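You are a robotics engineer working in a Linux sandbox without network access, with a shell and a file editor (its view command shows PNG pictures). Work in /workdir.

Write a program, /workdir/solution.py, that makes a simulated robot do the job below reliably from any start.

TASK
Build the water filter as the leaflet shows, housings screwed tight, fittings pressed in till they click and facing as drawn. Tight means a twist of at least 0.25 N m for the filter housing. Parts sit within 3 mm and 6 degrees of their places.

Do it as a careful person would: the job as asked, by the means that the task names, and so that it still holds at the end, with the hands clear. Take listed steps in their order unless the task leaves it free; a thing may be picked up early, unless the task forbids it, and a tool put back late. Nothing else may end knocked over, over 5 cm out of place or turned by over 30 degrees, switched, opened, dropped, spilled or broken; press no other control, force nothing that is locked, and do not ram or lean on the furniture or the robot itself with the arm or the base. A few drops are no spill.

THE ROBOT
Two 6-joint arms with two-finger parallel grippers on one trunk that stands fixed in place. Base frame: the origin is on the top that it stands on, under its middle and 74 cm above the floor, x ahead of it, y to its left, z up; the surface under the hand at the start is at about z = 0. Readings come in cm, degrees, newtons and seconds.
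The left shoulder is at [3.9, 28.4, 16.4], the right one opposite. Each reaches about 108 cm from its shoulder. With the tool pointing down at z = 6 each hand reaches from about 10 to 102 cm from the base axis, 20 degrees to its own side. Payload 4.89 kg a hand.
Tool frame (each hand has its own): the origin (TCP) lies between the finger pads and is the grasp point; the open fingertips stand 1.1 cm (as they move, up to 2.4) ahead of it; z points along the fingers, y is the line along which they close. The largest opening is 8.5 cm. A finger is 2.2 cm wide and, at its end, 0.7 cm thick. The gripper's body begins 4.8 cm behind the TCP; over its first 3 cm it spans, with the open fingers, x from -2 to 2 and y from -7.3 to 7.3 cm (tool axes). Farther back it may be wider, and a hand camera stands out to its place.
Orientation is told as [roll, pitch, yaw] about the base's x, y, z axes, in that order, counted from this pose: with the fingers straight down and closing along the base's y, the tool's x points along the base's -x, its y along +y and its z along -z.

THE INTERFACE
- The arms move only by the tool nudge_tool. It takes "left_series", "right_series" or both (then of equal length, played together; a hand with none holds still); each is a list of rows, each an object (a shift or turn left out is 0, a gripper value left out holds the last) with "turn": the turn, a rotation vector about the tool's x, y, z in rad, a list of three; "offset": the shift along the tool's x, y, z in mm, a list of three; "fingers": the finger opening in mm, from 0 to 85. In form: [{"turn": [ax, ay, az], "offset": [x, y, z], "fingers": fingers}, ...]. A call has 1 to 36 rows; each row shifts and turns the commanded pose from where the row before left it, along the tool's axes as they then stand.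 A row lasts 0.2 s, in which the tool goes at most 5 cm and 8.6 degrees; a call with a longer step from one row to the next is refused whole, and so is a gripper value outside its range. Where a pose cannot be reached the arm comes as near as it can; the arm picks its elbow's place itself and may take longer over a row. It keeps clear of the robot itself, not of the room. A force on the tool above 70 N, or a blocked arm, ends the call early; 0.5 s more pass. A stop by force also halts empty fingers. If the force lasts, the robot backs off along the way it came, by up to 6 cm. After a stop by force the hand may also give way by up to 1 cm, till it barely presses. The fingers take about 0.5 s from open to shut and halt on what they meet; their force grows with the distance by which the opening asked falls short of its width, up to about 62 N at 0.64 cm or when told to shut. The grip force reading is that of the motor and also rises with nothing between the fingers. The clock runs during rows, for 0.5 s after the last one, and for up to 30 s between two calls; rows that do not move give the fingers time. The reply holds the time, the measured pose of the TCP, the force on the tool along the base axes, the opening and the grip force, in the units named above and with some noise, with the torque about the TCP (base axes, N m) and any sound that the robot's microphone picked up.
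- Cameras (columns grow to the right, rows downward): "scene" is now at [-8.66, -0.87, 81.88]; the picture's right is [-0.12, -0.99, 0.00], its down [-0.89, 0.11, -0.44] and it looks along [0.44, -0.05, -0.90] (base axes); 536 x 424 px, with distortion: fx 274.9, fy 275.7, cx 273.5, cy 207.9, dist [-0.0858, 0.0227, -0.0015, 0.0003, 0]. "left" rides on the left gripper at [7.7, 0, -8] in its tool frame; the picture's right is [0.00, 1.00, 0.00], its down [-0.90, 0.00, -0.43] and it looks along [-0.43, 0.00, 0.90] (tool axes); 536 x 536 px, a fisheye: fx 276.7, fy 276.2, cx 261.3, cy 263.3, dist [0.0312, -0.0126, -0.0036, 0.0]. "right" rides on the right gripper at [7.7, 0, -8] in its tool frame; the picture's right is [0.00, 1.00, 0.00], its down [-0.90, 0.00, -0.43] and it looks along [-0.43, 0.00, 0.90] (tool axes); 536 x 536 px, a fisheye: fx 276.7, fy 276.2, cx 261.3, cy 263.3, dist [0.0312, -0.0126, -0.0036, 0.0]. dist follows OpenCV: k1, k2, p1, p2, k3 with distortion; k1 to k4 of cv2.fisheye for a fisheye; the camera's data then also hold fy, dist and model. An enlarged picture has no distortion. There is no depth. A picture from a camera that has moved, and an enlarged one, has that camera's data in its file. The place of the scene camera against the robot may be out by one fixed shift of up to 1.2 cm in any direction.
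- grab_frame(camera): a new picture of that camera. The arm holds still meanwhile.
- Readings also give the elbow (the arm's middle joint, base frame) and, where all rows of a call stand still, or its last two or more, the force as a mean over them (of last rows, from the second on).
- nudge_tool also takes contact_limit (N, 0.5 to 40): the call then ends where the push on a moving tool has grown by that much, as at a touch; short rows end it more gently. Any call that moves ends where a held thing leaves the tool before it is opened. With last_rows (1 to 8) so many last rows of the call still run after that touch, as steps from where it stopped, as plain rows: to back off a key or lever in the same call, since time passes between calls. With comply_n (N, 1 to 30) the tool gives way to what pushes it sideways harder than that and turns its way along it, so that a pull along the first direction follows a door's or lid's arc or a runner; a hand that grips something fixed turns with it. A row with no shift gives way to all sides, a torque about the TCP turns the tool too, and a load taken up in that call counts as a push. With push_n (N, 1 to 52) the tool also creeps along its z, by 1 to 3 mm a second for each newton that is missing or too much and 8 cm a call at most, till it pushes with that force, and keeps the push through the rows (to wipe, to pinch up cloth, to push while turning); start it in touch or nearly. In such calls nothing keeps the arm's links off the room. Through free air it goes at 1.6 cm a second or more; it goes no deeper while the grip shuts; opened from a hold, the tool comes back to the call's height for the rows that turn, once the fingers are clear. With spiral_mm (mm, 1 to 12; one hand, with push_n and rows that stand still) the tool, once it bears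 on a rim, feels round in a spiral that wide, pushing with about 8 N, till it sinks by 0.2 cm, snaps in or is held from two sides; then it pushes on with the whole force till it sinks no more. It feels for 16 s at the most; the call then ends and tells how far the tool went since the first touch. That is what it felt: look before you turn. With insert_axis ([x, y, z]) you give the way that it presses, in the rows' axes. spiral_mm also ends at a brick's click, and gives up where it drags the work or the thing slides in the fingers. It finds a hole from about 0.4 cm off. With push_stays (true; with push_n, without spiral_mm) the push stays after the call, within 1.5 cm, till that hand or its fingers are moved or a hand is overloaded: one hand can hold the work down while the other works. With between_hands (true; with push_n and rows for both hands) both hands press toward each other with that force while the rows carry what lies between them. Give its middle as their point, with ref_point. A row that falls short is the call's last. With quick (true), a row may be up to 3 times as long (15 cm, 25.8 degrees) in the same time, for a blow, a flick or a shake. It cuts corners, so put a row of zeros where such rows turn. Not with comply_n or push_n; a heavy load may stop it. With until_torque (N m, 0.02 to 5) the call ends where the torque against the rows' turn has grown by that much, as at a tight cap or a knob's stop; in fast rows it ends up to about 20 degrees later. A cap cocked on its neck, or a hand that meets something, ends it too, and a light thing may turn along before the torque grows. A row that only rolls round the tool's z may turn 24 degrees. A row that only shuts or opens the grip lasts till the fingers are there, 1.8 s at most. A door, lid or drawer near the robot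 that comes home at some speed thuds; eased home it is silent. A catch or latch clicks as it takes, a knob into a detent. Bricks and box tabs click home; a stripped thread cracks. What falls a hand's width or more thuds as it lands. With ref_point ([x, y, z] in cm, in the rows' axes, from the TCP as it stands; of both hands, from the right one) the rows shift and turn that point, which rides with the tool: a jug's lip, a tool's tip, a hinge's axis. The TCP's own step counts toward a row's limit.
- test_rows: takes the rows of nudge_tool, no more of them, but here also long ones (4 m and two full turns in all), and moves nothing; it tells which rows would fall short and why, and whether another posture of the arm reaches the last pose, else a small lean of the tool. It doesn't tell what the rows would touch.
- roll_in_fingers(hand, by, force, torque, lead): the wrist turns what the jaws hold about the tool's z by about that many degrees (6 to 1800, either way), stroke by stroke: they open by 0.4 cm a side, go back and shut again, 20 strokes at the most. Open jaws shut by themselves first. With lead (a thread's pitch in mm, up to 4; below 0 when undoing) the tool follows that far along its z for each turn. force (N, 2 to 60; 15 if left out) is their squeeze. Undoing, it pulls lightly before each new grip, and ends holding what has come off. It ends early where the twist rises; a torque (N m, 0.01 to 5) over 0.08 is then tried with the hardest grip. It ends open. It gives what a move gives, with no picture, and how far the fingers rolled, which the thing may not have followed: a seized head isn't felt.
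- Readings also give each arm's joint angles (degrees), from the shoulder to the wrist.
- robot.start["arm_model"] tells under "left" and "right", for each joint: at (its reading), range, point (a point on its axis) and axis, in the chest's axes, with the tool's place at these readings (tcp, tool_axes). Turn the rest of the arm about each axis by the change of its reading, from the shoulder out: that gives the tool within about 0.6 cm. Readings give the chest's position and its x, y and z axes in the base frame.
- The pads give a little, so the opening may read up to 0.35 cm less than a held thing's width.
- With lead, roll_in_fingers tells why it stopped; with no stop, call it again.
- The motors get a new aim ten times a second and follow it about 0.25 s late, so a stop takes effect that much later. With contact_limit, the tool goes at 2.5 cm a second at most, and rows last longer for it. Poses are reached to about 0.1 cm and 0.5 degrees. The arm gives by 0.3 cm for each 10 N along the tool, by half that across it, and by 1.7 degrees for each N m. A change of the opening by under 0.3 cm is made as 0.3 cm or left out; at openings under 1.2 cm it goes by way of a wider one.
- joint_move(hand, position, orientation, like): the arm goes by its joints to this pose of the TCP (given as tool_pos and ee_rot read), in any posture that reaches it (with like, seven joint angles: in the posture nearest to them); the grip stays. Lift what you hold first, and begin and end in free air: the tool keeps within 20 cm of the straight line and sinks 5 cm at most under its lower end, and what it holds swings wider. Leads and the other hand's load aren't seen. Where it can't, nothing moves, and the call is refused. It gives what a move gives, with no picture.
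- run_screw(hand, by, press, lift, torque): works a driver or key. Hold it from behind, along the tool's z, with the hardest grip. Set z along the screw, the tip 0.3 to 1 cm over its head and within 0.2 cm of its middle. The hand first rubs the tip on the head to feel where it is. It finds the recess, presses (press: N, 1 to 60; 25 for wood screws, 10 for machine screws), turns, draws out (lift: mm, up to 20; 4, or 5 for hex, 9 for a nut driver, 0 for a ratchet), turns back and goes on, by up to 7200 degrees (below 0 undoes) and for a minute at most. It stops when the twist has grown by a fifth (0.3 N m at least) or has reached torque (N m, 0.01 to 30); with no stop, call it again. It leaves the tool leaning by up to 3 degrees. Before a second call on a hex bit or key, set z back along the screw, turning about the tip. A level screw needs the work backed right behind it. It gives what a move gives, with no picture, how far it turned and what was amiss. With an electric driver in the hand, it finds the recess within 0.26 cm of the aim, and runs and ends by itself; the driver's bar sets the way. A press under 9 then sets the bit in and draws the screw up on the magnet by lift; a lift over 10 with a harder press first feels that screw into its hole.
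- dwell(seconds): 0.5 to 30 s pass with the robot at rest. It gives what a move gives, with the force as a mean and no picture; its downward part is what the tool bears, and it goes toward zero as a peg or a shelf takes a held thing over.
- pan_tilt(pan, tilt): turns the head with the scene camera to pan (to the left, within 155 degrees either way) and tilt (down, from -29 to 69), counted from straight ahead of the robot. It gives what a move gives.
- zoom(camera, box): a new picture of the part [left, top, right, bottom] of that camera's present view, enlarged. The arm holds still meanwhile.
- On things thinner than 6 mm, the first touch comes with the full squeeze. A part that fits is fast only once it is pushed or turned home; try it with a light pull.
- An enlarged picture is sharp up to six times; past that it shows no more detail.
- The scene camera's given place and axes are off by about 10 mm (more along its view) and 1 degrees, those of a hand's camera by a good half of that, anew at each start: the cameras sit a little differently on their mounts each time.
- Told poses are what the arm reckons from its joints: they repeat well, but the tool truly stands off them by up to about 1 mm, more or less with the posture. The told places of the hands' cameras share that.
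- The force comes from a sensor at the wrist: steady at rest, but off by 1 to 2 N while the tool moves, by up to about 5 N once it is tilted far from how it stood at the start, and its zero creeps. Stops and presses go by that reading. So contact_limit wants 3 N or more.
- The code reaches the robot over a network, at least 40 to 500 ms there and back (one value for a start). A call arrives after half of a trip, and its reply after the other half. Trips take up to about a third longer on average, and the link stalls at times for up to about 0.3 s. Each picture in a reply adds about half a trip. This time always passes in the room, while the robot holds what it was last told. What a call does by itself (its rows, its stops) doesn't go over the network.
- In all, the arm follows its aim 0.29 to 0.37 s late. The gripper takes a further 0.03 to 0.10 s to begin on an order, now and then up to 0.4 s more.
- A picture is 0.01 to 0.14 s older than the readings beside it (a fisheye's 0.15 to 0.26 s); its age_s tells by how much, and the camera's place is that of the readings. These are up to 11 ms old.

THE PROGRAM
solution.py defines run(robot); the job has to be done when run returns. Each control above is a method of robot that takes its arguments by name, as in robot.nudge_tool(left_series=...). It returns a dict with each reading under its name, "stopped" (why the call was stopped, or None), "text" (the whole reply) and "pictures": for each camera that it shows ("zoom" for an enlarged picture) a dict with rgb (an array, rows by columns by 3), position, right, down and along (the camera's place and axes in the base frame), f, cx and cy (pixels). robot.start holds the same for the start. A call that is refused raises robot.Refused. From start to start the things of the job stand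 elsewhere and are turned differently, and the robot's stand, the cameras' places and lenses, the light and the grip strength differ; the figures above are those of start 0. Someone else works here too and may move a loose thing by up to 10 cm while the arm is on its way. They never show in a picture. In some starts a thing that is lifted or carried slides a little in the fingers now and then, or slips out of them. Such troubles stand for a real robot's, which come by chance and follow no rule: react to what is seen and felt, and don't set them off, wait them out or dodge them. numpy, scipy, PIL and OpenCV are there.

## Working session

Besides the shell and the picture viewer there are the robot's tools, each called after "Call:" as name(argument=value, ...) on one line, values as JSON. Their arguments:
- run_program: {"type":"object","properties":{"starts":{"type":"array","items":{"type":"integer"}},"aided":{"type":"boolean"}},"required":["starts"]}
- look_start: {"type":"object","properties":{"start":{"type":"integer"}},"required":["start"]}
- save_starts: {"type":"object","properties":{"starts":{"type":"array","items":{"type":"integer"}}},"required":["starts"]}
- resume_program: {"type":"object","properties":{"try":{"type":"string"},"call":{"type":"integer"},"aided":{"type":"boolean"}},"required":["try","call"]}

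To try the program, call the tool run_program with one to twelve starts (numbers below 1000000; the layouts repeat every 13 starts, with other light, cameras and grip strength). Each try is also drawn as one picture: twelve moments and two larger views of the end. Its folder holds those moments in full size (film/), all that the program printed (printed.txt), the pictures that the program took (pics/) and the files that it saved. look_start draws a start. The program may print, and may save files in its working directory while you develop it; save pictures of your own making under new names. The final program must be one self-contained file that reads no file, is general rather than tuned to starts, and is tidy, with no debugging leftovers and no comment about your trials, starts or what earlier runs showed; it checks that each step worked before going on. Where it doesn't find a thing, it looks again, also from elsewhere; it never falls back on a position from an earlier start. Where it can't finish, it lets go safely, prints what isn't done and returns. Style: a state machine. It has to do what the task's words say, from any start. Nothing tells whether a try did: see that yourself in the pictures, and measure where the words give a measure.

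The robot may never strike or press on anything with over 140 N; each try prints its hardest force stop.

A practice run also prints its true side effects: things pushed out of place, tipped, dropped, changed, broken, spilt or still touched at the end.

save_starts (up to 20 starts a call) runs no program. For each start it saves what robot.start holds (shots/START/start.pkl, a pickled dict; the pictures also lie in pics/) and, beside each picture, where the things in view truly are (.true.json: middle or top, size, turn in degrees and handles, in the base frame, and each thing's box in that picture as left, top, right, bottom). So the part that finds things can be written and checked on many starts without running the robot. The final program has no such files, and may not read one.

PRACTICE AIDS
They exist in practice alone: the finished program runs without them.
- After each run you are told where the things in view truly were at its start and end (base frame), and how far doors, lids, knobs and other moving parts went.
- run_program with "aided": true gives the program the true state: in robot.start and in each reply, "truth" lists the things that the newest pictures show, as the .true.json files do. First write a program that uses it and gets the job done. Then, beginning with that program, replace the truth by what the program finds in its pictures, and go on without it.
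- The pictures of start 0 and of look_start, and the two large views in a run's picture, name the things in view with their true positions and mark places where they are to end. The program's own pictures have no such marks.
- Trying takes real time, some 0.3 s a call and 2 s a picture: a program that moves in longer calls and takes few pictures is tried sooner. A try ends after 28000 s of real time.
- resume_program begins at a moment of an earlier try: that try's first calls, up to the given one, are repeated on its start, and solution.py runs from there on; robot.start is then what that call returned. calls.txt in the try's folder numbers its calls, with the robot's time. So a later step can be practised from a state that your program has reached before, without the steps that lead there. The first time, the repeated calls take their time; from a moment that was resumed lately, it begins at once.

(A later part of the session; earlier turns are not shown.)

```bash
cd /workdir; cat src/60_plan.py
```

```text
# ------------------------------------------------------------------- choosing grasps and places

STEEPEST, LIFT, LET_GO = 72, 3.2, 0.7
MOVE_COST, UNSURE_COST, GUESS = 1.0, 2.5, 0.2
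ANY_LEAN, BITES = (0, 15, 30, 38, 45, 52, 60, 75, 90), (0.15, 0.4, 0.8, 1.2)


def pinch(point, closing, width, line, leans=ANY_LEAN, bites=BITES, cost=0.0):
    """Where the pads may bear on a part: along the line through the point. The tool leans from the
    part's axis by one of the leans, and its fingertips pass the point by one of the bites."""
    return np.array(point, float), closing, width, line, leans, bites, cost


PINCHES = {
    GASKET: [pinch((0, 2.32, 0.35), Y, 0.72, 0.15 * Z, [0], [0.24])],
    CARTRIDGE: [pinch((0, 0, z), Y, 3.3, 1.3 * Z, ANY_LEAN, BITES[1:], cost) for z, cost in ((7.2, 0), (5.5, 0.1))],
    PLUG: [pinch((0, 0, 1.75), Y, 1.58, 0.55 * Z, bites=(0.0, 0.2, 0.45)),
           pinch((0, 0, 0.95), Y, 2.98, 0.15 * Z, (0, 30, 45, 60, 75, 90, 105, 120, 135, 150, 180), (0.25, 0.5), 0.3)],
    HOUSING: [pinch((0, 0, z), Y, 5.3, 1.3 * Z, leans, BITES[1:], cost) for z, leans, cost in
              ((8.2, ANY_LEAN, 0), (6.0, ANY_LEAN, 0.1), (1.5, (120, 135, 150), 0.3))],
    GAUGE: [pinch(DIAL, X, 1.7, 1.2 * Z, (0, 15, 30, 50, 70), (0.4, 0.9)), pinch(DIAL, Y, 3.78, 0.8 * X, cost=0.2),
            *(pinch(DIAL, turn(X, slant) @ Y, 3.78, 0.8 * X, (45, 60, 75, 90), (0.15, 0.6), 0.4) for slant in (-50, -25, 25, 50)),
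            pinch((0, 0, 3.05), Z, 6.09, 0.3 * Y, (0, 15, 30, 45, 135, 150, 165, 180), (0.3, 0.55), 0.5),
            pinch((0, 0, 1.15), Y, 1.32, 0.6 * Z, (60, 75, 90, 105, 120), (0.3, 0.55), 0.6)],
    ELBOW: [pinch((0, 0, 2.9), Y, 2.0, 1.0 * Z, ANY_LEAN + (105, 120)),
            pinch((0, 0, 2.0), Y, 2.0, 0.8 * Z, (135, 150, 180), (0.3, 0.6), 0.2),
            pinch((1.04, 0, 3.03), X, 4.08, 0.55 * Z, ANY_LEAN + (105, 120), (0.25, 0.5), 0.2),
            pinch((0, 0, 1.5), X, 2.0, 0.3 * Z, (60, 75, 90, 105, 120), (0.3, 0.6), 0.4),
            pinch((2.2, 0, 3.03), Z, 1.58, 0.6 * X, (45, 60, 75, 90), (0.3, 0.6), 0.4),
            pinch((0, 0, 2.1), Z, 4.2, 0.4 * Y, (45, 60, 75, 90, 105, 120, 135), (0.3, 0.6), 0.4)],
    KNOB: [pinch((0, 0, 1.2), Y, 2.44, 0.65 * Z, bites=(0.15, 0.4, 0.65)),
           pinch((0, 0, 0.7), Y, 2.44, 0.65 * Z, (120, 135, 150, 180), (0.15, 0.4))],
    COLLAR: [pinch((0, 0, 0.55), Y, 3.3, 0.4 * Z, (0, 10, 20, 45, 60, 75), (0.15, 0.35))],
    SPOUT: [pinch((0.55, 0, 13.15), Y, 1.0, 1.2 * Z, (0, 15), [1.2]),
            *(pinch((0, 0, z), X, 1.0, 1.3 * Z, (45, 60, 90), cost=0.5) for z in (7, 9.5))]}


class Grasp:
    """The tool's pose in a part's frame, the width between the pads there, how poor the hold is,
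    and how far back along its axis the hand is clear of the part.

    A sure grasp, which is one by the part's first pinch, holds it true enough to click it in."""

    _known = {}

    def __init__(self, G, width, cost=0.0, approach=3.0, is_sure=False):
        self.G, self.width, self.cost, self.approach, self.is_sure = G, width, cost, approach, is_sure

    @classmethod
    def all_of(cls, kind):
        if kind.shape not in cls._known:
            cls._known[kind.shape] = [grasp for k, each in enumerate(PINCHES[kind.shape])
                                      for grasp in cls.of_pinch(kind, k == 0, *each)]
        return cls._known[kind.shape]

    @classmethod
    def of_pinch(cls, kind, is_sure, point, closing, width, line, leans, bites, cost):
        body = np.vstack([kind.shape.skin()[:, :3], kind.shape.creases()[:, :3]])
        contact, length = point + np.linspace(-1, 1, 21)[:, None] * line, 2 * np.linalg.norm(line)
        leans = sorted({sign * lean for lean in leans for sign in ([1] if kind.is_round else [1, -1])})
        upright, tip = unit(cross(closing, cross(closing, Z)) if closing[2] < 1 else -X), fingertip(width)
        for lean, bite, side, y in itertools.product(leans, bites, (0, -0.55, 0.55), (closing, -closing)):
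            z = turn(closing, lean) @ upright
            G = pose(point + side * cross(y, z) + (bite - tip) * z, np.array([cross(y, z), y, z]).T)
            touching, part = carry(inverse(G), contact), carry(inverse(G), body)
            held = length * np.mean((np.abs(touching[:, 0]) < 0.95) & (touching[:, 2] < tip - 0.05))
            if ((lean or not side) and held >= min(0.65, 0.75 * length)
                    and Gripper.at(width + 0.4).shape.distance(part).min() > 0.13):
                yield cls(G, width, cost + 0.5 * max(0, 1 - held / min(length, 2.0)) + 0.2 * abs(side),
                          max(3.0, tip + 0.8 - part[np.abs(part[:, 0]) < 1.6, 2].min()), is_sure)

    def askew(self):
        """Poorer grasps close to this one. A loose part turns to fit the pads as they shut."""
        tips = np.array([0, 0, fingertip(self.width) - 0.3])
        return [Grasp(self.G @ backed(pivoted(np.eye(4), turn(X, a) @ turn(Z, b), tips), back), self.width + 0.1,
                      self.cost + 0.6 + 0.02 * (abs(a) + abs(b)) + back, self.approach)
                for a, b, back in itertools.product((-12, 0, 12), (-12, 0, 12), (0, 0.25)) if a or b or back]


class Seat:
    """A place for a part, on the base, a board or the table.

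    The part meets the seat's mouth at the height `mouth` over its place. It has to come down straight
    from the height `shaft` on, and comes to rest at the height `landing`. `fit` tells what then makes it
    fast: 'hook' (and press), 'push', 'click' or 'screw'."""

    def __init__(self, name, kind, support, T, mouth, shaft=0.0, landing=0.0, fit=None, any_yaw=False, cost=0.0):
        self.name, self.kind, self.support, self.T = name, KINDS[kind], support, T
        self.mouth, self.shaft, self.landing, self.fit = mouth, max(shaft, mouth), landing, fit
        self.any_yaw, self.cost = any_yaw, cost

    def frame(self, world):
        return {'base': world.base, 'table': np.eye(4), **world.boards}[self.support]

    def poses(self):
        """The poses on the support, differing in more than a round part's spin, that put a part in this seat."""
        if not self.any_yaw or (self.kind.is_round and tilt(self.T) < 1):
            return self.T[None]
        middle = pose(self.T[:3, 3] if tilt(self.T) < 1 else carry(self.T, self.kind.shape.centre))
        return middle @ SPINS[::2] @ inverse(middle) @ self.T


def assembly():
    """The seats in the base, in the leaflet's order."""
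    def stage(kind, z, mouth, **more):
        return [Seat(f'{kind.format(colour)} at the {colour} dot', kind.format(colour), 'base', pose((x, 0, z)), mouth, **more)
                for colour, x in STAGES.items()]

    def fitting(kind, port, z, mouth, yaw=0, fit='click'):
        return [Seat(kind, kind, 'base', flat_pose(*PORTS[port], yaw, z), mouth, fit=fit)]

    return (stage('gasket', SLAB_TOP, 1.8, landing=2.0, fit='hook') + stage('{} cartridge', SLAB_TOP, 1.8)
            + stage('plug', 10.9, 0.8, fit='push') + stage('housing', 3.68, 1.32, shaft=9.6, landing=0.95, fit='screw')
            + fitting('gauge', 'gauge', 3.4, 1.2, -90) + fitting('elbow', 'elbow', 3.4, 1.2, 180)
            + fitting('knob', 'knob', 3.84, 1.21) + fitting('collar', 'spout', SLAB_TOP, 1.4, fit=None)
            + fitting('spout', 'spout', 3.4, 1.2))


HOLDERS = [Seat('holder', kind, side, pose(place), *heights, any_yaw=True) for kind, side, place, *heights in (
    *(('plug', 'left', (-0.2, y, 1.2), 0.8) for y in (-7.8, 0, 7.8)), ('elbow', 'right', (-7.8, 6, 1.4), 1.2),
    ('gauge', 'right', (-7.8, 0, 1.4), 1.2), ('spout', 'right', (-0.5, 6.8, 1.4), 1.6, 2.8))]
STEADY = {  # how a part may be left on the table: (tilt, spin, cost)
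    GASKET: [(0, 0, 0)], COLLAR: [(0, 0, 0)], PLUG: [(41, 0, 0.2), (122, 0, 0.2)],
    **dict.fromkeys((CARTRIDGE, HOUSING, KNOB), [(0, 0, 0), (90, 0, 0.8)]),
    GAUGE: [(90, 0, 0), (90, 180, 0)], ELBOW: [(90, 90, 0), (90, -90, 0)], SPOUT: [(90, 90, 0), (90, -90, 0)]}


def roomy_places(world, thing):
    """Up to four points on the table with room for the thing and a hand."""
    places = grid((22, -42), (52, 42), 2, 1.0)
    room = gaps(np.pad(places, ((0, 0), (0, 1))), world.bodies(thing) + world.room, 9, table=False)
    found = []
    for k in np.argsort(0.08 * np.linalg.norm(places - (40, 0, 0), axis=1) - room):
        if room[k] > min(thing.kind.shape.size + 0.5, 7) and all(np.linalg.norm(places[k] - old) > 11 for old in found):
            found.append(places[k] * (1, 1, 0))
    return found[:4]


def stopovers(world, thing):
    """Seats in which a part may be set down for a new grasp: free holders, and roomy places on the table."""
    kind, taken = thing.kind, [other.body for other in world.things if other is not thing]
    seats = [seat for seat in HOLDERS if seat.kind is kind and clash((kind.shape, seat.frame(world) @ seat.T), taken) < 0.02]
    return seats + [Seat('table', kind.name, 'table', shifted(kind.resting(turn(Y, lean) @ turn(Z, spin)), place), 0.0,
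                         any_yaw=True, cost=cost)
                    for place in roomy_places(world, thing) for lean, spin, cost in STEADY[kind.shape]]


def topplings(world, thing):
    """Seats on the table in which a part leans so far from how it now lies that it will fall into another rest."""
    leans = [thing.kind.resting(turn(turn(Z, way) @ X, 60) @ thing.T[:3, :3]) for way in range(0, 360, 45)]
    return [Seat('table', thing.kind.name, 'table', shifted(T, place), 0.0, any_yaw=True)
            for place in roomy_places(world, thing)[:2] for T in leans]


class Move:
    """How a hand takes a thing, which stands at `source`, and in which pose on a seat's support it leaves it."""

    def __init__(self, cost, hand, grasp, source, opening, seat, target):
        self.cost, self.hand, self.grasp, self.source, self.opening = cost, hand, grasp, source, opening
        self.seat, self.target = seat, target


def lean_cost(downward):
    """What it costs to lean the tool, from the downward share of its axis."""
    lean = np.degrees(np.arccos(np.clip(downward, -1, 1)))
    return np.where(lean < STEEPEST, 0.5 * (lean / 40) ** 2, np.inf)


def crowding(poses, opening, bodies):
    """How badly the gripper is hemmed in at each pose; infinite where it would touch something."""
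    gripper = Gripper.at(opening)
    free = gaps(posed(gripper.balls, poses), bodies, 1.5)
    short = np.clip(1 - free / np.where(gripper.on_pad, 0.5, 1.2), 0, None)
    cost = 1.2 * short.max(axis=1) ** 2 + 0.02 * (short ** 2).sum(axis=1)
    return np.where((free > np.where(gripper.on_pad, 0.06, 0.25)).all(axis=1), cost, np.inf)


def station(hand, thing, stances, grasp, spare, rise, shunned=()):
    """The best of a thing's stances in which to take or leave it: (cost, index); the index is None if none will do.

    The hand comes or goes along its own axis when open by `spare`, and straight up by `rise` when shut."""
    bodies, poses = hand.world.bodies(thing) + hand.world.room, stances @ grasp.G
    cost = lean_cost(-poses[:, 2, 2]) + 0.0008 * np.degrees(np.arccos(np.clip(poses[:, :3, 0] @ hand.aim[:3, 0], -1, 1)))
    for P in shunned:
        cost += 1.5 * (np.abs(poses[:, :3, :3] - P[:3, :3]).max(axis=(1, 2)) < 0.45)
    for k in np.flatnonzero(np.isfinite(cost)):
        cost[k] += np.inf if hand.joints(poses[k]) is None else 0
    worst = np.zeros(len(poses))
    for more, back, up in ((spare, 0, 0), (0, 0, 0), (spare, grasp.approach / 2, 0), (spare, grasp.approach, 0),
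                           (0, 0, rise / 3), (0, 0, 2 * rise / 3), (0, 0, rise)):
        left = np.flatnonzero(np.isfinite(cost + worst))
        if len(left):
            moved = [raised(backed(P, back), up) for P in poses[left]]
            worst[left] = np.maximum(worst[left], crowding(moved, grasp.width + more, bodies))
    for k in np.argsort(cost + worst):
        if not np.isfinite(cost[k] + worst[k]):
            break
        if hand.can_take([poses[k], backed(poses[k], grasp.approach), raised(poses[k], rise)]):
            return cost[k] + worst[k], k
    return np.inf, None


def askew_grasps(world, thing):
    """The askew grasps that have the most room round a hemmed-in thing."""
    stances, bodies, offers = thing.kind.stances(thing.T), world.bodies(thing) + world.room, []
    for grasp in Grasp.all_of(thing.kind):
        steep = stances[(stances @ grasp.G)[:, 2, 2] < -0.6]
        offers += [(near.cost + crowding(steep @ near.G, near.width + LET_GO, bodies).min(), near)
                   for near in (grasp.askew() if len(steep) else ())]
    return [grasp for cost, grasp in sorted(offers, key=lambda offer: offer[0])[:120] if np.isfinite(cost)]


class Planner:
    """Finds the cheapest chain of up to three moves that brings a thing to one of the goal seats.

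    A table holds the cost of every hold (hand, grasp) at every stop (seat, stances); stop 0 is where
    the thing is. It starts with guesses, and only the entries on the best chain are worked out."""

    def __init__(self, hands, thing, goals, more_grasps=(), in_hand=None):
        self.thing, self.world, kind = thing, hands[0].world, thing.kind
        self.holds = [in_hand] * bool(in_hand) + list(itertools.product(hands, [*Grasp.all_of(kind), *more_grasps]))
        self.stops = [(None, kind.stances(thing.T))] + [(seat, seat.frame(self.world) @ kind.stances(T))
                                                        for seat in goals + stopovers(self.world, thing) for T in seat.poses()]
        self.is_goal = np.array([seat in goals for seat, _ in self.stops])
        self.fees = np.array([seat.cost if seat else np.inf for seat, _ in self.stops])
        self.dues = np.array([grasp.cost + MOVE_COST + 0.3 * (hand.outward * thing.centre[1] < 0) for hand, grasp in self.holds])
        self.extras = UNSURE_COST * np.outer([not grasp.is_sure for _, grasp in self.holds],
                                             [seat in goals and seat.fit == 'click' for seat, _ in self.stops])
        axes = np.array([grasp.G[:3, 2] for _, grasp in self.holds])
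        balls = np.vstack([posed(Gripper.at(grasp.width).balls, [grasp.G]) for _, grasp in self.holds])

        @functools.lru_cache(None)
        def guess(*upward):
            above_table = (balls @ np.r_[upward[:3], -1]).min(axis=1) + upward[3] > 0
            return np.where(above_table, lean_cost(-axes @ upward[:3]) + GUESS, np.inf)

        self.table = np.array([np.min([guess(*T[2].round(4)) for T in stances], axis=0) for _, stances in self.stops]).T
        self.worked = {}
        if in_hand:
            self.table[:, 0] = np.inf
            self.table[0, 0], self.worked[0, 0] = 0, (0, 0)

    def best_chain(self):
        """The cost of the chain that looks best, and its entries (hold, stop), two for each move."""
        table, onward, layers = self.table + self.extras, np.where(self.is_goal, self.fees, np.inf), []
        for _ in range(3):
            holding = (table + onward).min(axis=1) + self.dues
            layers.append((onward, holding))
            onward = np.where(self.is_goal, 0, (table + holding[:, None]).min(axis=0)) + self.fees
        chain, stop = [], 0
        for onward, holding in reversed(layers):
            if not self.is_goal[stop]:
                hold = (table[:, stop] + holding).argmin()
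                chain += [(hold, stop), (hold, (table[hold] + onward).argmin())]
                stop = chain[-1][1]
        return (table[:, 0] + layers[-1][1]).min(), chain

    def work_out(self, hold, stop):
        (hand, grasp), (seat, stances) = self.holds[hold], self.stops[stop]
        rise, landing = (seat.shaft - seat.landing + 1.5, seat.landing) if seat else (LIFT, 0)
        best = (np.inf, None, None)
        for spare, penalty in [(LET_GO, 0)] if seat and seat.support == 'base' else [(1.6, 0), (LET_GO, 0.3)]:
            if best[0] > self.table[hold, stop] - GUESS + penalty:
                cost, index = station(hand, self.thing, pose(Z * landing) @ stances, grasp, spare, rise,
                                      () if seat else self.thing.failed)
                best = min(best, (cost + penalty, index, spare), key=lambda entry: entry[0])
        self.table[hold, stop], self.worked[hold, stop] = best[0], best[1:]

    def first_move(self, dearest=np.inf):
        """The first move of the best chain, or None if there is no chain that costs less than `dearest`."""
        for _ in range(12000):
            cost, chain = self.best_chain()
            if cost >= dearest:
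                break
            guessed = [entry for entry in chain[:1] + chain[::-1] if entry not in self.worked]
            if not guessed:
                (hand, grasp), (seat, targets) = self.holds[chain[0][0]], self.stops[chain[1][1]]
                (source, spare), (target, _) = self.worked[chain[0]], self.worked[chain[1]]
                return Move(cost, hand, grasp, self.stops[0][1][source], grasp.width + spare, seat,
                            inverse(seat.frame(self.world)) @ targets[target])
            self.work_out(*guessed[0])
        return None
```

```bash
cd /workdir; cat src/00_head.py src/10_geometry.py src/20_parts.py
```

```text
"""Builds the water filter of the leaflet.

Lengths are in cm, angles in degrees, forces in N. A pose is a 4 x 4 matrix in the robot's base
frame. Every part has its own frame: z points up as it sits in the finished filter, and the origin
is at its foot.
"""
import contextlib
import functools
import itertools

import cv2
import numpy as np
from scipy.spatial.transform import Rotation

# ------------------------------------------------------------------------------------- geometry

X, Y, Z = np.eye(3)


def unit(v):
    v = np.asarray(v, float)
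    return v / np.sqrt((v * v).sum(axis=-1, keepdims=True) + 1e-18)


def cross(a, b):
    a, b = np.asarray(a), np.asarray(b)
    return (a * b.take((1, 2, 0), -1) - b * a.take((1, 2, 0), -1)).take((1, 2, 0), -1)


def turn(axis, degrees):
    return cv2.Rodrigues(unit(axis) * np.radians(degrees))[0]


def turn_vector(R):
    """The rotation vector of R, in degrees."""
    return np.degrees(Rotation.from_matrix(R).as_rotvec())


def turn_between(A, B):
    """By how many degrees two poses are turned against each other."""
    return np.degrees(np.arccos(np.clip((np.sum(A[:3, :3] * B[:3, :3]) - 1) / 2, -1, 1)))


def angle(a, b):
    return np.degrees(np.arccos(np.clip(unit(a) @ unit(b), -1, 1)))


def angle_about(axis, a, b):
    """The turn about a unit axis that takes a to b."""
    return np.degrees(np.arctan2(cross(a, b) @ axis, a @ b - (a @ axis) * (b @ axis)))


def swing(a, b):
    """The smallest rotation that takes direction a to direction b."""
    axis = cross(a, b)
    return turn(axis if np.linalg.norm(axis) > 1e-9 else across(a), angle(a, b))


def across(a):
    return unit(cross(a, X if abs(unit(a)[0]) < 0.7 else Y))


def wrap(degrees):
    return (degrees + 180) % 360 - 180


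def tilt(T):
    """How far a pose's z leans from straight up; also for a stack of poses."""
    return np.degrees(np.arccos(np.clip(T[..., 2, 2], -1, 1)))


def pose(position=(0, 0, 0), R=None):
    T = np.eye(4)
    T[:3, 3] = position
    if R is not None:
        T[:3, :3] = R
    return T


def flat_pose(x, y, yaw, z=0.0):
    return pose((x, y, z), turn(Z, yaw))


def inverse(T):
    return pose(-T[:3, :3].T @ T[:3, 3], T[:3, :3].T)


def carry(T, points):
    return np.asarray(points, float) @ T[:3, :3].T + T[:3, 3]


def shifted(T, shift):
    return pose(T[:3, 3] + shift, T[:3, :3])


def pivoted(T, R, point):
    return pose(point + R @ (T[:3, 3] - point), R @ T[:3, :3])


def twisted(T, twist, point):
    """T shifted by twist[:3] and turned about the point by twist[3:] (radians)."""
    return shifted(pivoted(T, cv2.Rodrigues(np.array(twist[3:]))[0], point), twist[:3])


def raised(T, height):
    return shifted(T, Z * height)


def backed(T, distance):
    """T drawn back along its own z."""
    return shifted(T, -distance * T[:3, 2])


def ring(centre, axis, radius):
    return np.array([centre + radius * turn(axis, a) @ across(axis) for a in range(0, 360, 30)])


def tube(start, end, radius, end_radius=None, bore=0.0, edges=True):
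    """A cylinder, cone or pipe. Without edges only its sides show as lines in a picture."""
    return np.r_[start, end, radius, radius if end_radius is None else end_radius, bore, edges]


def lathe(profile, at=(0, 0, 0), axis=Z, bore=0.0):
    """The tubes of a turned body, from its (height, radius) corners."""
    at, axis = np.array(at, float), np.array(axis, float)
    return [tube(at + axis * z0, at + axis * z1, r0, r1, bore)
            for (z0, r0), (z1, r1) in zip(profile, profile[1:]) if z1 > z0]


def box(low, high):
    return np.r_[np.minimum(low, high), np.maximum(low, high)]


class Shape:
    """A rigid body made of tubes and boxes, with printed circles (centre, normal, radius) and lines.

    If some of it is clear, `opaque` is the shape of the rest."""

    def __init__(self, tubes=(), boxes=(), circles=(), lines=(), box_edges=False, step=0.25, opaque=None):
        tubes, self.opaque = np.reshape(tubes, (-1, 10)), opaque or self
        self.boxes = np.reshape(boxes, (-1, 6))
        self.start, self.axis = tubes[:, :3], unit(tubes[:, 3:6] - tubes[:, :3])
        self.length = np.linalg.norm(tubes[:, 3:6] - tubes[:, :3], axis=1)
        self.radii, self.bore, self.step = tubes[:, 6:8], tubes[:, 8], step
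        self.circles, self.lines = list(circles), list(lines)
        for row, axis in zip(tubes[tubes[:, 9] > 0], self.axis[tubes[:, 9] > 0]):
            self.circles += [(centre, axis, r) for centre, outer in ((row[:3], row[6]), (row[3:6], row[7]))
                             for r in (outer, row[8]) if r > 0]
        if box_edges:
            for low_high in self.boxes:
                corners = np.array(list(itertools.product(*low_high.reshape(2, 3).T)))
                self.lines += [(corners[i], corners[i | bit]) for i in range(8) for bit in (1, 2, 4)
                               if not i & bit]
        reach = self.radii.max(axis=1)[:, None] * np.sqrt(np.clip(1 - self.axis ** 2, 0, 1))
        hull = np.vstack([end + side * reach for end in (tubes[:, :3], tubes[:, 3:6]) for side in (-1, 1)]
                         + [self.boxes.reshape(-1, 3), np.reshape(self.lines, (-1, 3))])
        self.centre, self.extent = (hull.min(axis=0) + hull.max(axis=0)) / 2, np.ptp(hull, axis=0) / 2
        self.size = np.linalg.norm(self.extent)
        self._creases = self._skin = self._core = None

    def creases(self):
        """Points on the fixed lines of the shape, and the lines' directions there."""
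        if self._creases is None:
            found = [np.zeros((0, 6))]
            for centre, axis, radius in self.circles:
                a = np.linspace(0, 2 * np.pi, max(14, int(6.3 * radius / self.step)), endpoint=False)[:, None]
                out = np.cos(a) * across(axis) + np.sin(a) * cross(axis, across(axis))
                found.append(np.c_[centre + radius * out, cross(axis, out)])
            for a, b in np.reshape(self.lines, (-1, 2, 3)):
                n = max(2, int(np.linalg.norm(b - a) / self.step))
                found.append(np.c_[a + (np.arange(n)[:, None] + 0.5) / n * (b - a), np.tile(unit(b - a), (n, 1))])
            found = np.vstack(found)
            self._creases = found[np.sort(np.unique(found[:, :3].round(3) + 0.0, axis=0, return_index=True)[1])]
        return self._creases

    def contour(self, eye):
        """The points of all lines that may show from the eye, and the lines' directions."""
        sight, length, r0, r1 = eye - self.start, self.length[:, None], self.radii[:, :1], self.radii[:, 1:]
        height = (sight * self.axis).sum(axis=1, keepdims=True)
        out = sight - height * self.axis
        cos = (r0 + (r1 - r0) * height / length) / np.maximum(np.linalg.norm(out, axis=1, keepdims=True), 1e-6)
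        counts = np.round(self.length / self.step).astype(int) * (np.abs(cos[:, 0]) < 0.98)
        owner = np.repeat(np.arange(len(counts)), counts)
        part = (np.arange(len(owner)) - (np.cumsum(counts) - counts)[owner] + 0.5) / counts[owner]
        front, aside = cos * unit(out), np.sqrt(np.maximum(1 - cos * cos, 0)) * cross(self.axis, unit(out))
        found = [self.creases()]
        for rim in (front - aside, front + aside):
            line = self.axis * length + (r1 - r0) * rim
            found.append(np.hstack([(self.start + r0 * rim)[owner] + part[:, None] * line[owner], unit(line)[owner]]))
        found = np.vstack(found)
        return found[:, :3], found[:, 3:]

    def first_hit(self, eye, points, slim=0.0):
        """Where the rays from the eye first meet the shape: 1 is at the point, inf is nowhere."""
        ray = (points - eye).T.copy()
        hit = np.full(len(points), np.inf)
        if len(self.start):
            sight, bore = eye - self.start, self.bore[:, None]
            height, climb = (sight * self.axis).sum(axis=1, keepdims=True), self.axis @ ray + 1e-9
            a = np.maximum((ray * ray).sum(axis=0) - climb ** 2, 1e-9)
            middle = (climb * height - sight @ ray) / a
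            miss = (sight * sight).sum(axis=1, keepdims=True) - height ** 2 - a * middle ** 2
            outer = np.sqrt(np.maximum((self.radii.min(axis=1, keepdims=True) - slim) ** 2 - miss, 0) / a)
            inner = np.sqrt(np.maximum(((bore + slim) * (bore > 0)) ** 2 - miss, 0) / a)
            t0, t1 = (slim - height) / climb, (self.length[:, None] - slim - height) / climb
            enter = np.maximum(middle - outer, np.minimum(t0, t1))
            leave = np.minimum(middle + outer, np.maximum(t0, t1))
            enter = np.where(np.abs(enter - middle) < inner, middle + inner, enter)
            hit = np.where((enter < leave) & (enter > 0), enter, np.inf).min(axis=0)
        if len(self.boxes):
            ray += 1e-9
            t0, t1 = (self.boxes[:, :3] + slim - eye)[..., None] / ray, (self.boxes[:, 3:] - slim - eye)[..., None] / ray
            enter, leave = np.minimum(t0, t1).max(axis=1), np.maximum(t0, t1).min(axis=1)
            hit = np.minimum(hit, np.where((enter < leave) & (enter > 0), enter, np.inf).min(axis=0))
        return hit

    def distance(self, points, filled=False):
        """The signed distance of points from the shape; filled takes its pipes as solid."""
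        best, points = np.full(len(points), np.inf), points.T.copy()
        if len(self.start):
            length, bore, r0, r1 = self.length[:, None], self.bore[:, None], self.radii[:, :1], self.radii[:, 1:]
            height = self.axis @ points - (self.start * self.axis).sum(axis=1, keepdims=True)
            square = (points * points).sum(axis=0) - 2 * self.start @ points + (self.start ** 2).sum(axis=1, keepdims=True)
            off = np.sqrt(np.maximum(square - height ** 2, 0))
            radius = r0 + (r1 - r0) * np.clip(height / length, 0, 1)
            side = np.maximum(off - radius, np.where((bore > 0) & (not filled), bore, -np.inf) - off)
            end = np.abs(height - length / 2) - length / 2
            best = (np.sqrt(np.maximum(side, 0) ** 2 + np.maximum(end, 0) ** 2)
                    + np.minimum(np.maximum(side, end), 0)).min(axis=0)
        for low_high in self.boxes[..., None]:
            out = np.maximum(low_high[:3] - points, points - low_high[3:])
            best = np.minimum(best, np.linalg.norm(np.maximum(out, 0), axis=0) + np.minimum(out.max(axis=0), 0))
        return best

    def skin(self):
        """Points spread over the outside of the tubes, as balls of no size."""
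        if self._skin is None:
            found = []
            for start, axis, length, (r0, r1) in zip(self.start, self.axis, self.length, self.radii):
                a = np.linspace(0, 2 * np.pi, max(8, int(9 * max(r0, r1))), endpoint=False)[:, None]
                out = np.cos(a) * across(axis) + np.sin(a) * cross(axis, across(axis))
                found += [start + axis * length * part + (r0 + (r1 - r0) * part) * out
                          for part in np.linspace(0, 1, 2 + int(length / 1.2))]
            self._skin = np.pad(np.unique(np.vstack(found).round(3) + 0.0, axis=0), ((0, 0), (0, 1)))
        return self._skin

    def core(self):
        """Two dozen points spread through the bulk of the shape."""
        if self._core is None:
            points = self.centre + self.extent * np.random.default_rng(0).uniform(-1, 1, (3000, 3))
            depth = -self.distance(points)
            self._core = points[depth > 0.4 * depth.max()][:24]
        return self._core


def gaps(balls, bodies, cap=4.0, table=True):
    """How far each ball (x, y, z, radius) keeps from the table and from the bodies (shape, pose)."""
    centres, radii = balls.reshape(-1, 4).T[:3].copy(), balls[..., 3].ravel()
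    best = np.minimum(centres[2] - radii if table else np.full(len(radii), cap), cap)
    for shape, T in bodies:
        local = T[:3, :3].T @ (centres - T[:3, 3:])
        near = np.flatnonzero((np.abs(local - shape.centre[:, None]) - shape.extent[:, None]).max(axis=0) - radii < best)
        if len(near):
            best[near] = np.minimum(best[near], shape.distance(local[:, near].T) - radii[near])
    return best.reshape(balls.shape[:-1])


def posed(balls, poses):
    """The balls at each of the poses."""
    poses = np.asarray(poses)
    centres = balls[:, :3] @ poses[:, :3, :3].transpose(0, 2, 1) + poses[:, None, :3, 3]
    return np.concatenate([centres, np.broadcast_to(balls[:, 3:], centres.shape[:2] + (1,))], axis=2)


# ---------------------------------------------------------------------------------------- parts

SLAB_TOP, BOSS_TOP, SOCKET_TOP, BOARD_TOP, RAIL_TOP = 3.2, 5.0, 4.6, 1.0, 1.8
STAGES = {'white': -8.5, 'black': 0.0, 'green': 8.5}
PORTS = {'elbow': (-14.3, -2.4), 'gauge': (-14.3, 2.4), 'knob': (14.3, -2.7), 'spout': (14.3, 2.0)}


def base_shape():
    tubes, circles = [], []
    for x in STAGES.values():
        tubes += lathe([(SLAB_TOP, 2.2), (BOSS_TOP, 2.2)], (x, 0, 0), bore=1.825)
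        tubes += lathe([(SLAB_TOP, 0.625), (4.53, 0.625), (4.65, 0.505)], (x, 0, 0))
        circles.append((np.array([x, -3.7, 3.25]), Z, 0.714))
    for port, outer, bore in (('elbow', 1.0, 0.575), ('gauge', 0.85, 0.425), ('spout', 1.1, 0.675)):
        tubes += lathe([(SLAB_TOP, outer), (SOCKET_TOP - 0.08, outer)], PORTS[port] + (0,), bore=bore)
        tubes.append(tube(PORTS[port] + (SOCKET_TOP - 0.08,), PORTS[port] + (SOCKET_TOP,), outer))
    tubes += lathe([(SLAB_TOP, 0.9), (3.84, 0.9), (3.84, 0.4), (4.95, 0.4), (5.05, 0.3)], PORTS['knob'] + (0,))
    return Shape(tubes, [box((-17, -4.8, 0), (17, 4.8, SLAB_TOP))], circles)


def board_shape(holders, rail_middle, rail_gap, rail_length):
    x, y = rail_middle
    rails = [box((x + side * rail_gap - 0.28, y - rail_length, BOARD_TOP),
                 (x + side * rail_gap + 0.28, y + rail_length, RAIL_TOP)) for side in (-1, 1)]
    return Shape([tube((x, y, BOARD_TOP), (x, y, top), r, bore=bore) for x, y, top, r, bore in holders],
                 [box((-12, -12, 0), (12, 12, BOARD_TOP))] + rails, box_edges=True, step=0.4)


def spout_shape():
    bend = np.radians(np.arange(0, 181, 18))
    way = [(0, 0, 4.9)] + [(3 - 3 * np.cos(a), 0, 13.08 + 3 * np.sin(a)) for a in bend] + [(6, 0, 11.75)]
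    return Shape(lathe([(0, 0.55), (0.1, 0.64), (1.2, 0.64), (1.2, 0.99), (4.25, 0.99), (4.9, 0.47)])
                 + [tube(a, b, 0.47, edges=False) for a, b in zip(way, way[1:])], circles=[(np.array(way[-1]), Z, 0.47)])


BASE = base_shape()
BOARD = Shape(boxes=[box((-12, -12, 0), (12, 12, BOARD_TOP))], box_edges=True, step=0.5)
LEAFLET = Shape(boxes=[box((0, -21.25, 0), (0.3, 21.25, 30.1))], box_edges=True, step=0.6)
BOARDS = {'left': board_shape([(-0.2, y, 2.0, 1.0, 0.65) for y in (-7.8, 0, 7.8)], (-7.8, 0), 1.5, 11.1),
          'right': board_shape([(-7.8, 6, 2.6, 0.95, 0.575), (-7.8, 0, 2.6, 0.78, 0.425), (-0.5, 6.8, 4.2, 1.4, 1.05)],
                               (-7.8, -7.4), 0.95, 2.4)}
GASKET = Shape(lathe([(0, 2.68), (0.5, 2.68)], bore=2.25), step=0.2)
CARTRIDGE = Shape(lathe([(0, 1.65), (8.5, 1.65)], bore=0.675), step=0.2)
PLUG = Shape(lathe([(0, 0.52), (0.1, 0.62), (0.8, 0.62), (0.8, 1.49), (1.1, 1.49), (1.1, 0.79), (2.2, 0.79), (2.3, 0.69)]),
             step=0.12)
HOUSING_NUT = lathe([(0, 2.65), (1.8, 2.65)], bore=2.27)
HOUSING = Shape(HOUSING_NUT + [tube(1.8 * Z, 9.45 * Z, 2.57, edges=False), tube(9.45 * Z, 10 * Z, 2.57, 2.22)],
                opaque=Shape(HOUSING_NUT))
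ELBOW = Shape(lathe([(0, 0.47), (0.08, 0.55), (1.2, 0.55), (1.2, 1.0), (3.9, 1.0), (4.2, 0.7)])
              + [tube((0.7, 0, 3.03), (2.8, 0, 3.03), 0.79, edges=False), tube((2.8, 0, 3.03), (3.08, 0, 3.03), 0.6)],
              circles=[(np.array([2.8, 0, 3.03]), X, 0.79)], step=0.15)
GAUGE = Shape(lathe([(0, 0.38), (1.2, 0.38)]) + [tube((0, 0, 1.2), (0, 0, 2.4), 0.66, edges=False),
                                                 tube((-0.85, 0, 4.2), (0.85, 0, 4.2), 1.89)], step=0.15)
KNOB = Shape(lathe([(0, 1.22), (1.85, 1.22), (2.0, 1.1)]), circles=[(np.zeros(3), Z, 0.45)], step=0.13)
COLLAR = Shape(lathe([(0, 1.65), (0.95, 1.65)], bore=1.14), step=0.15)
SPOUT = spout_shape()
```

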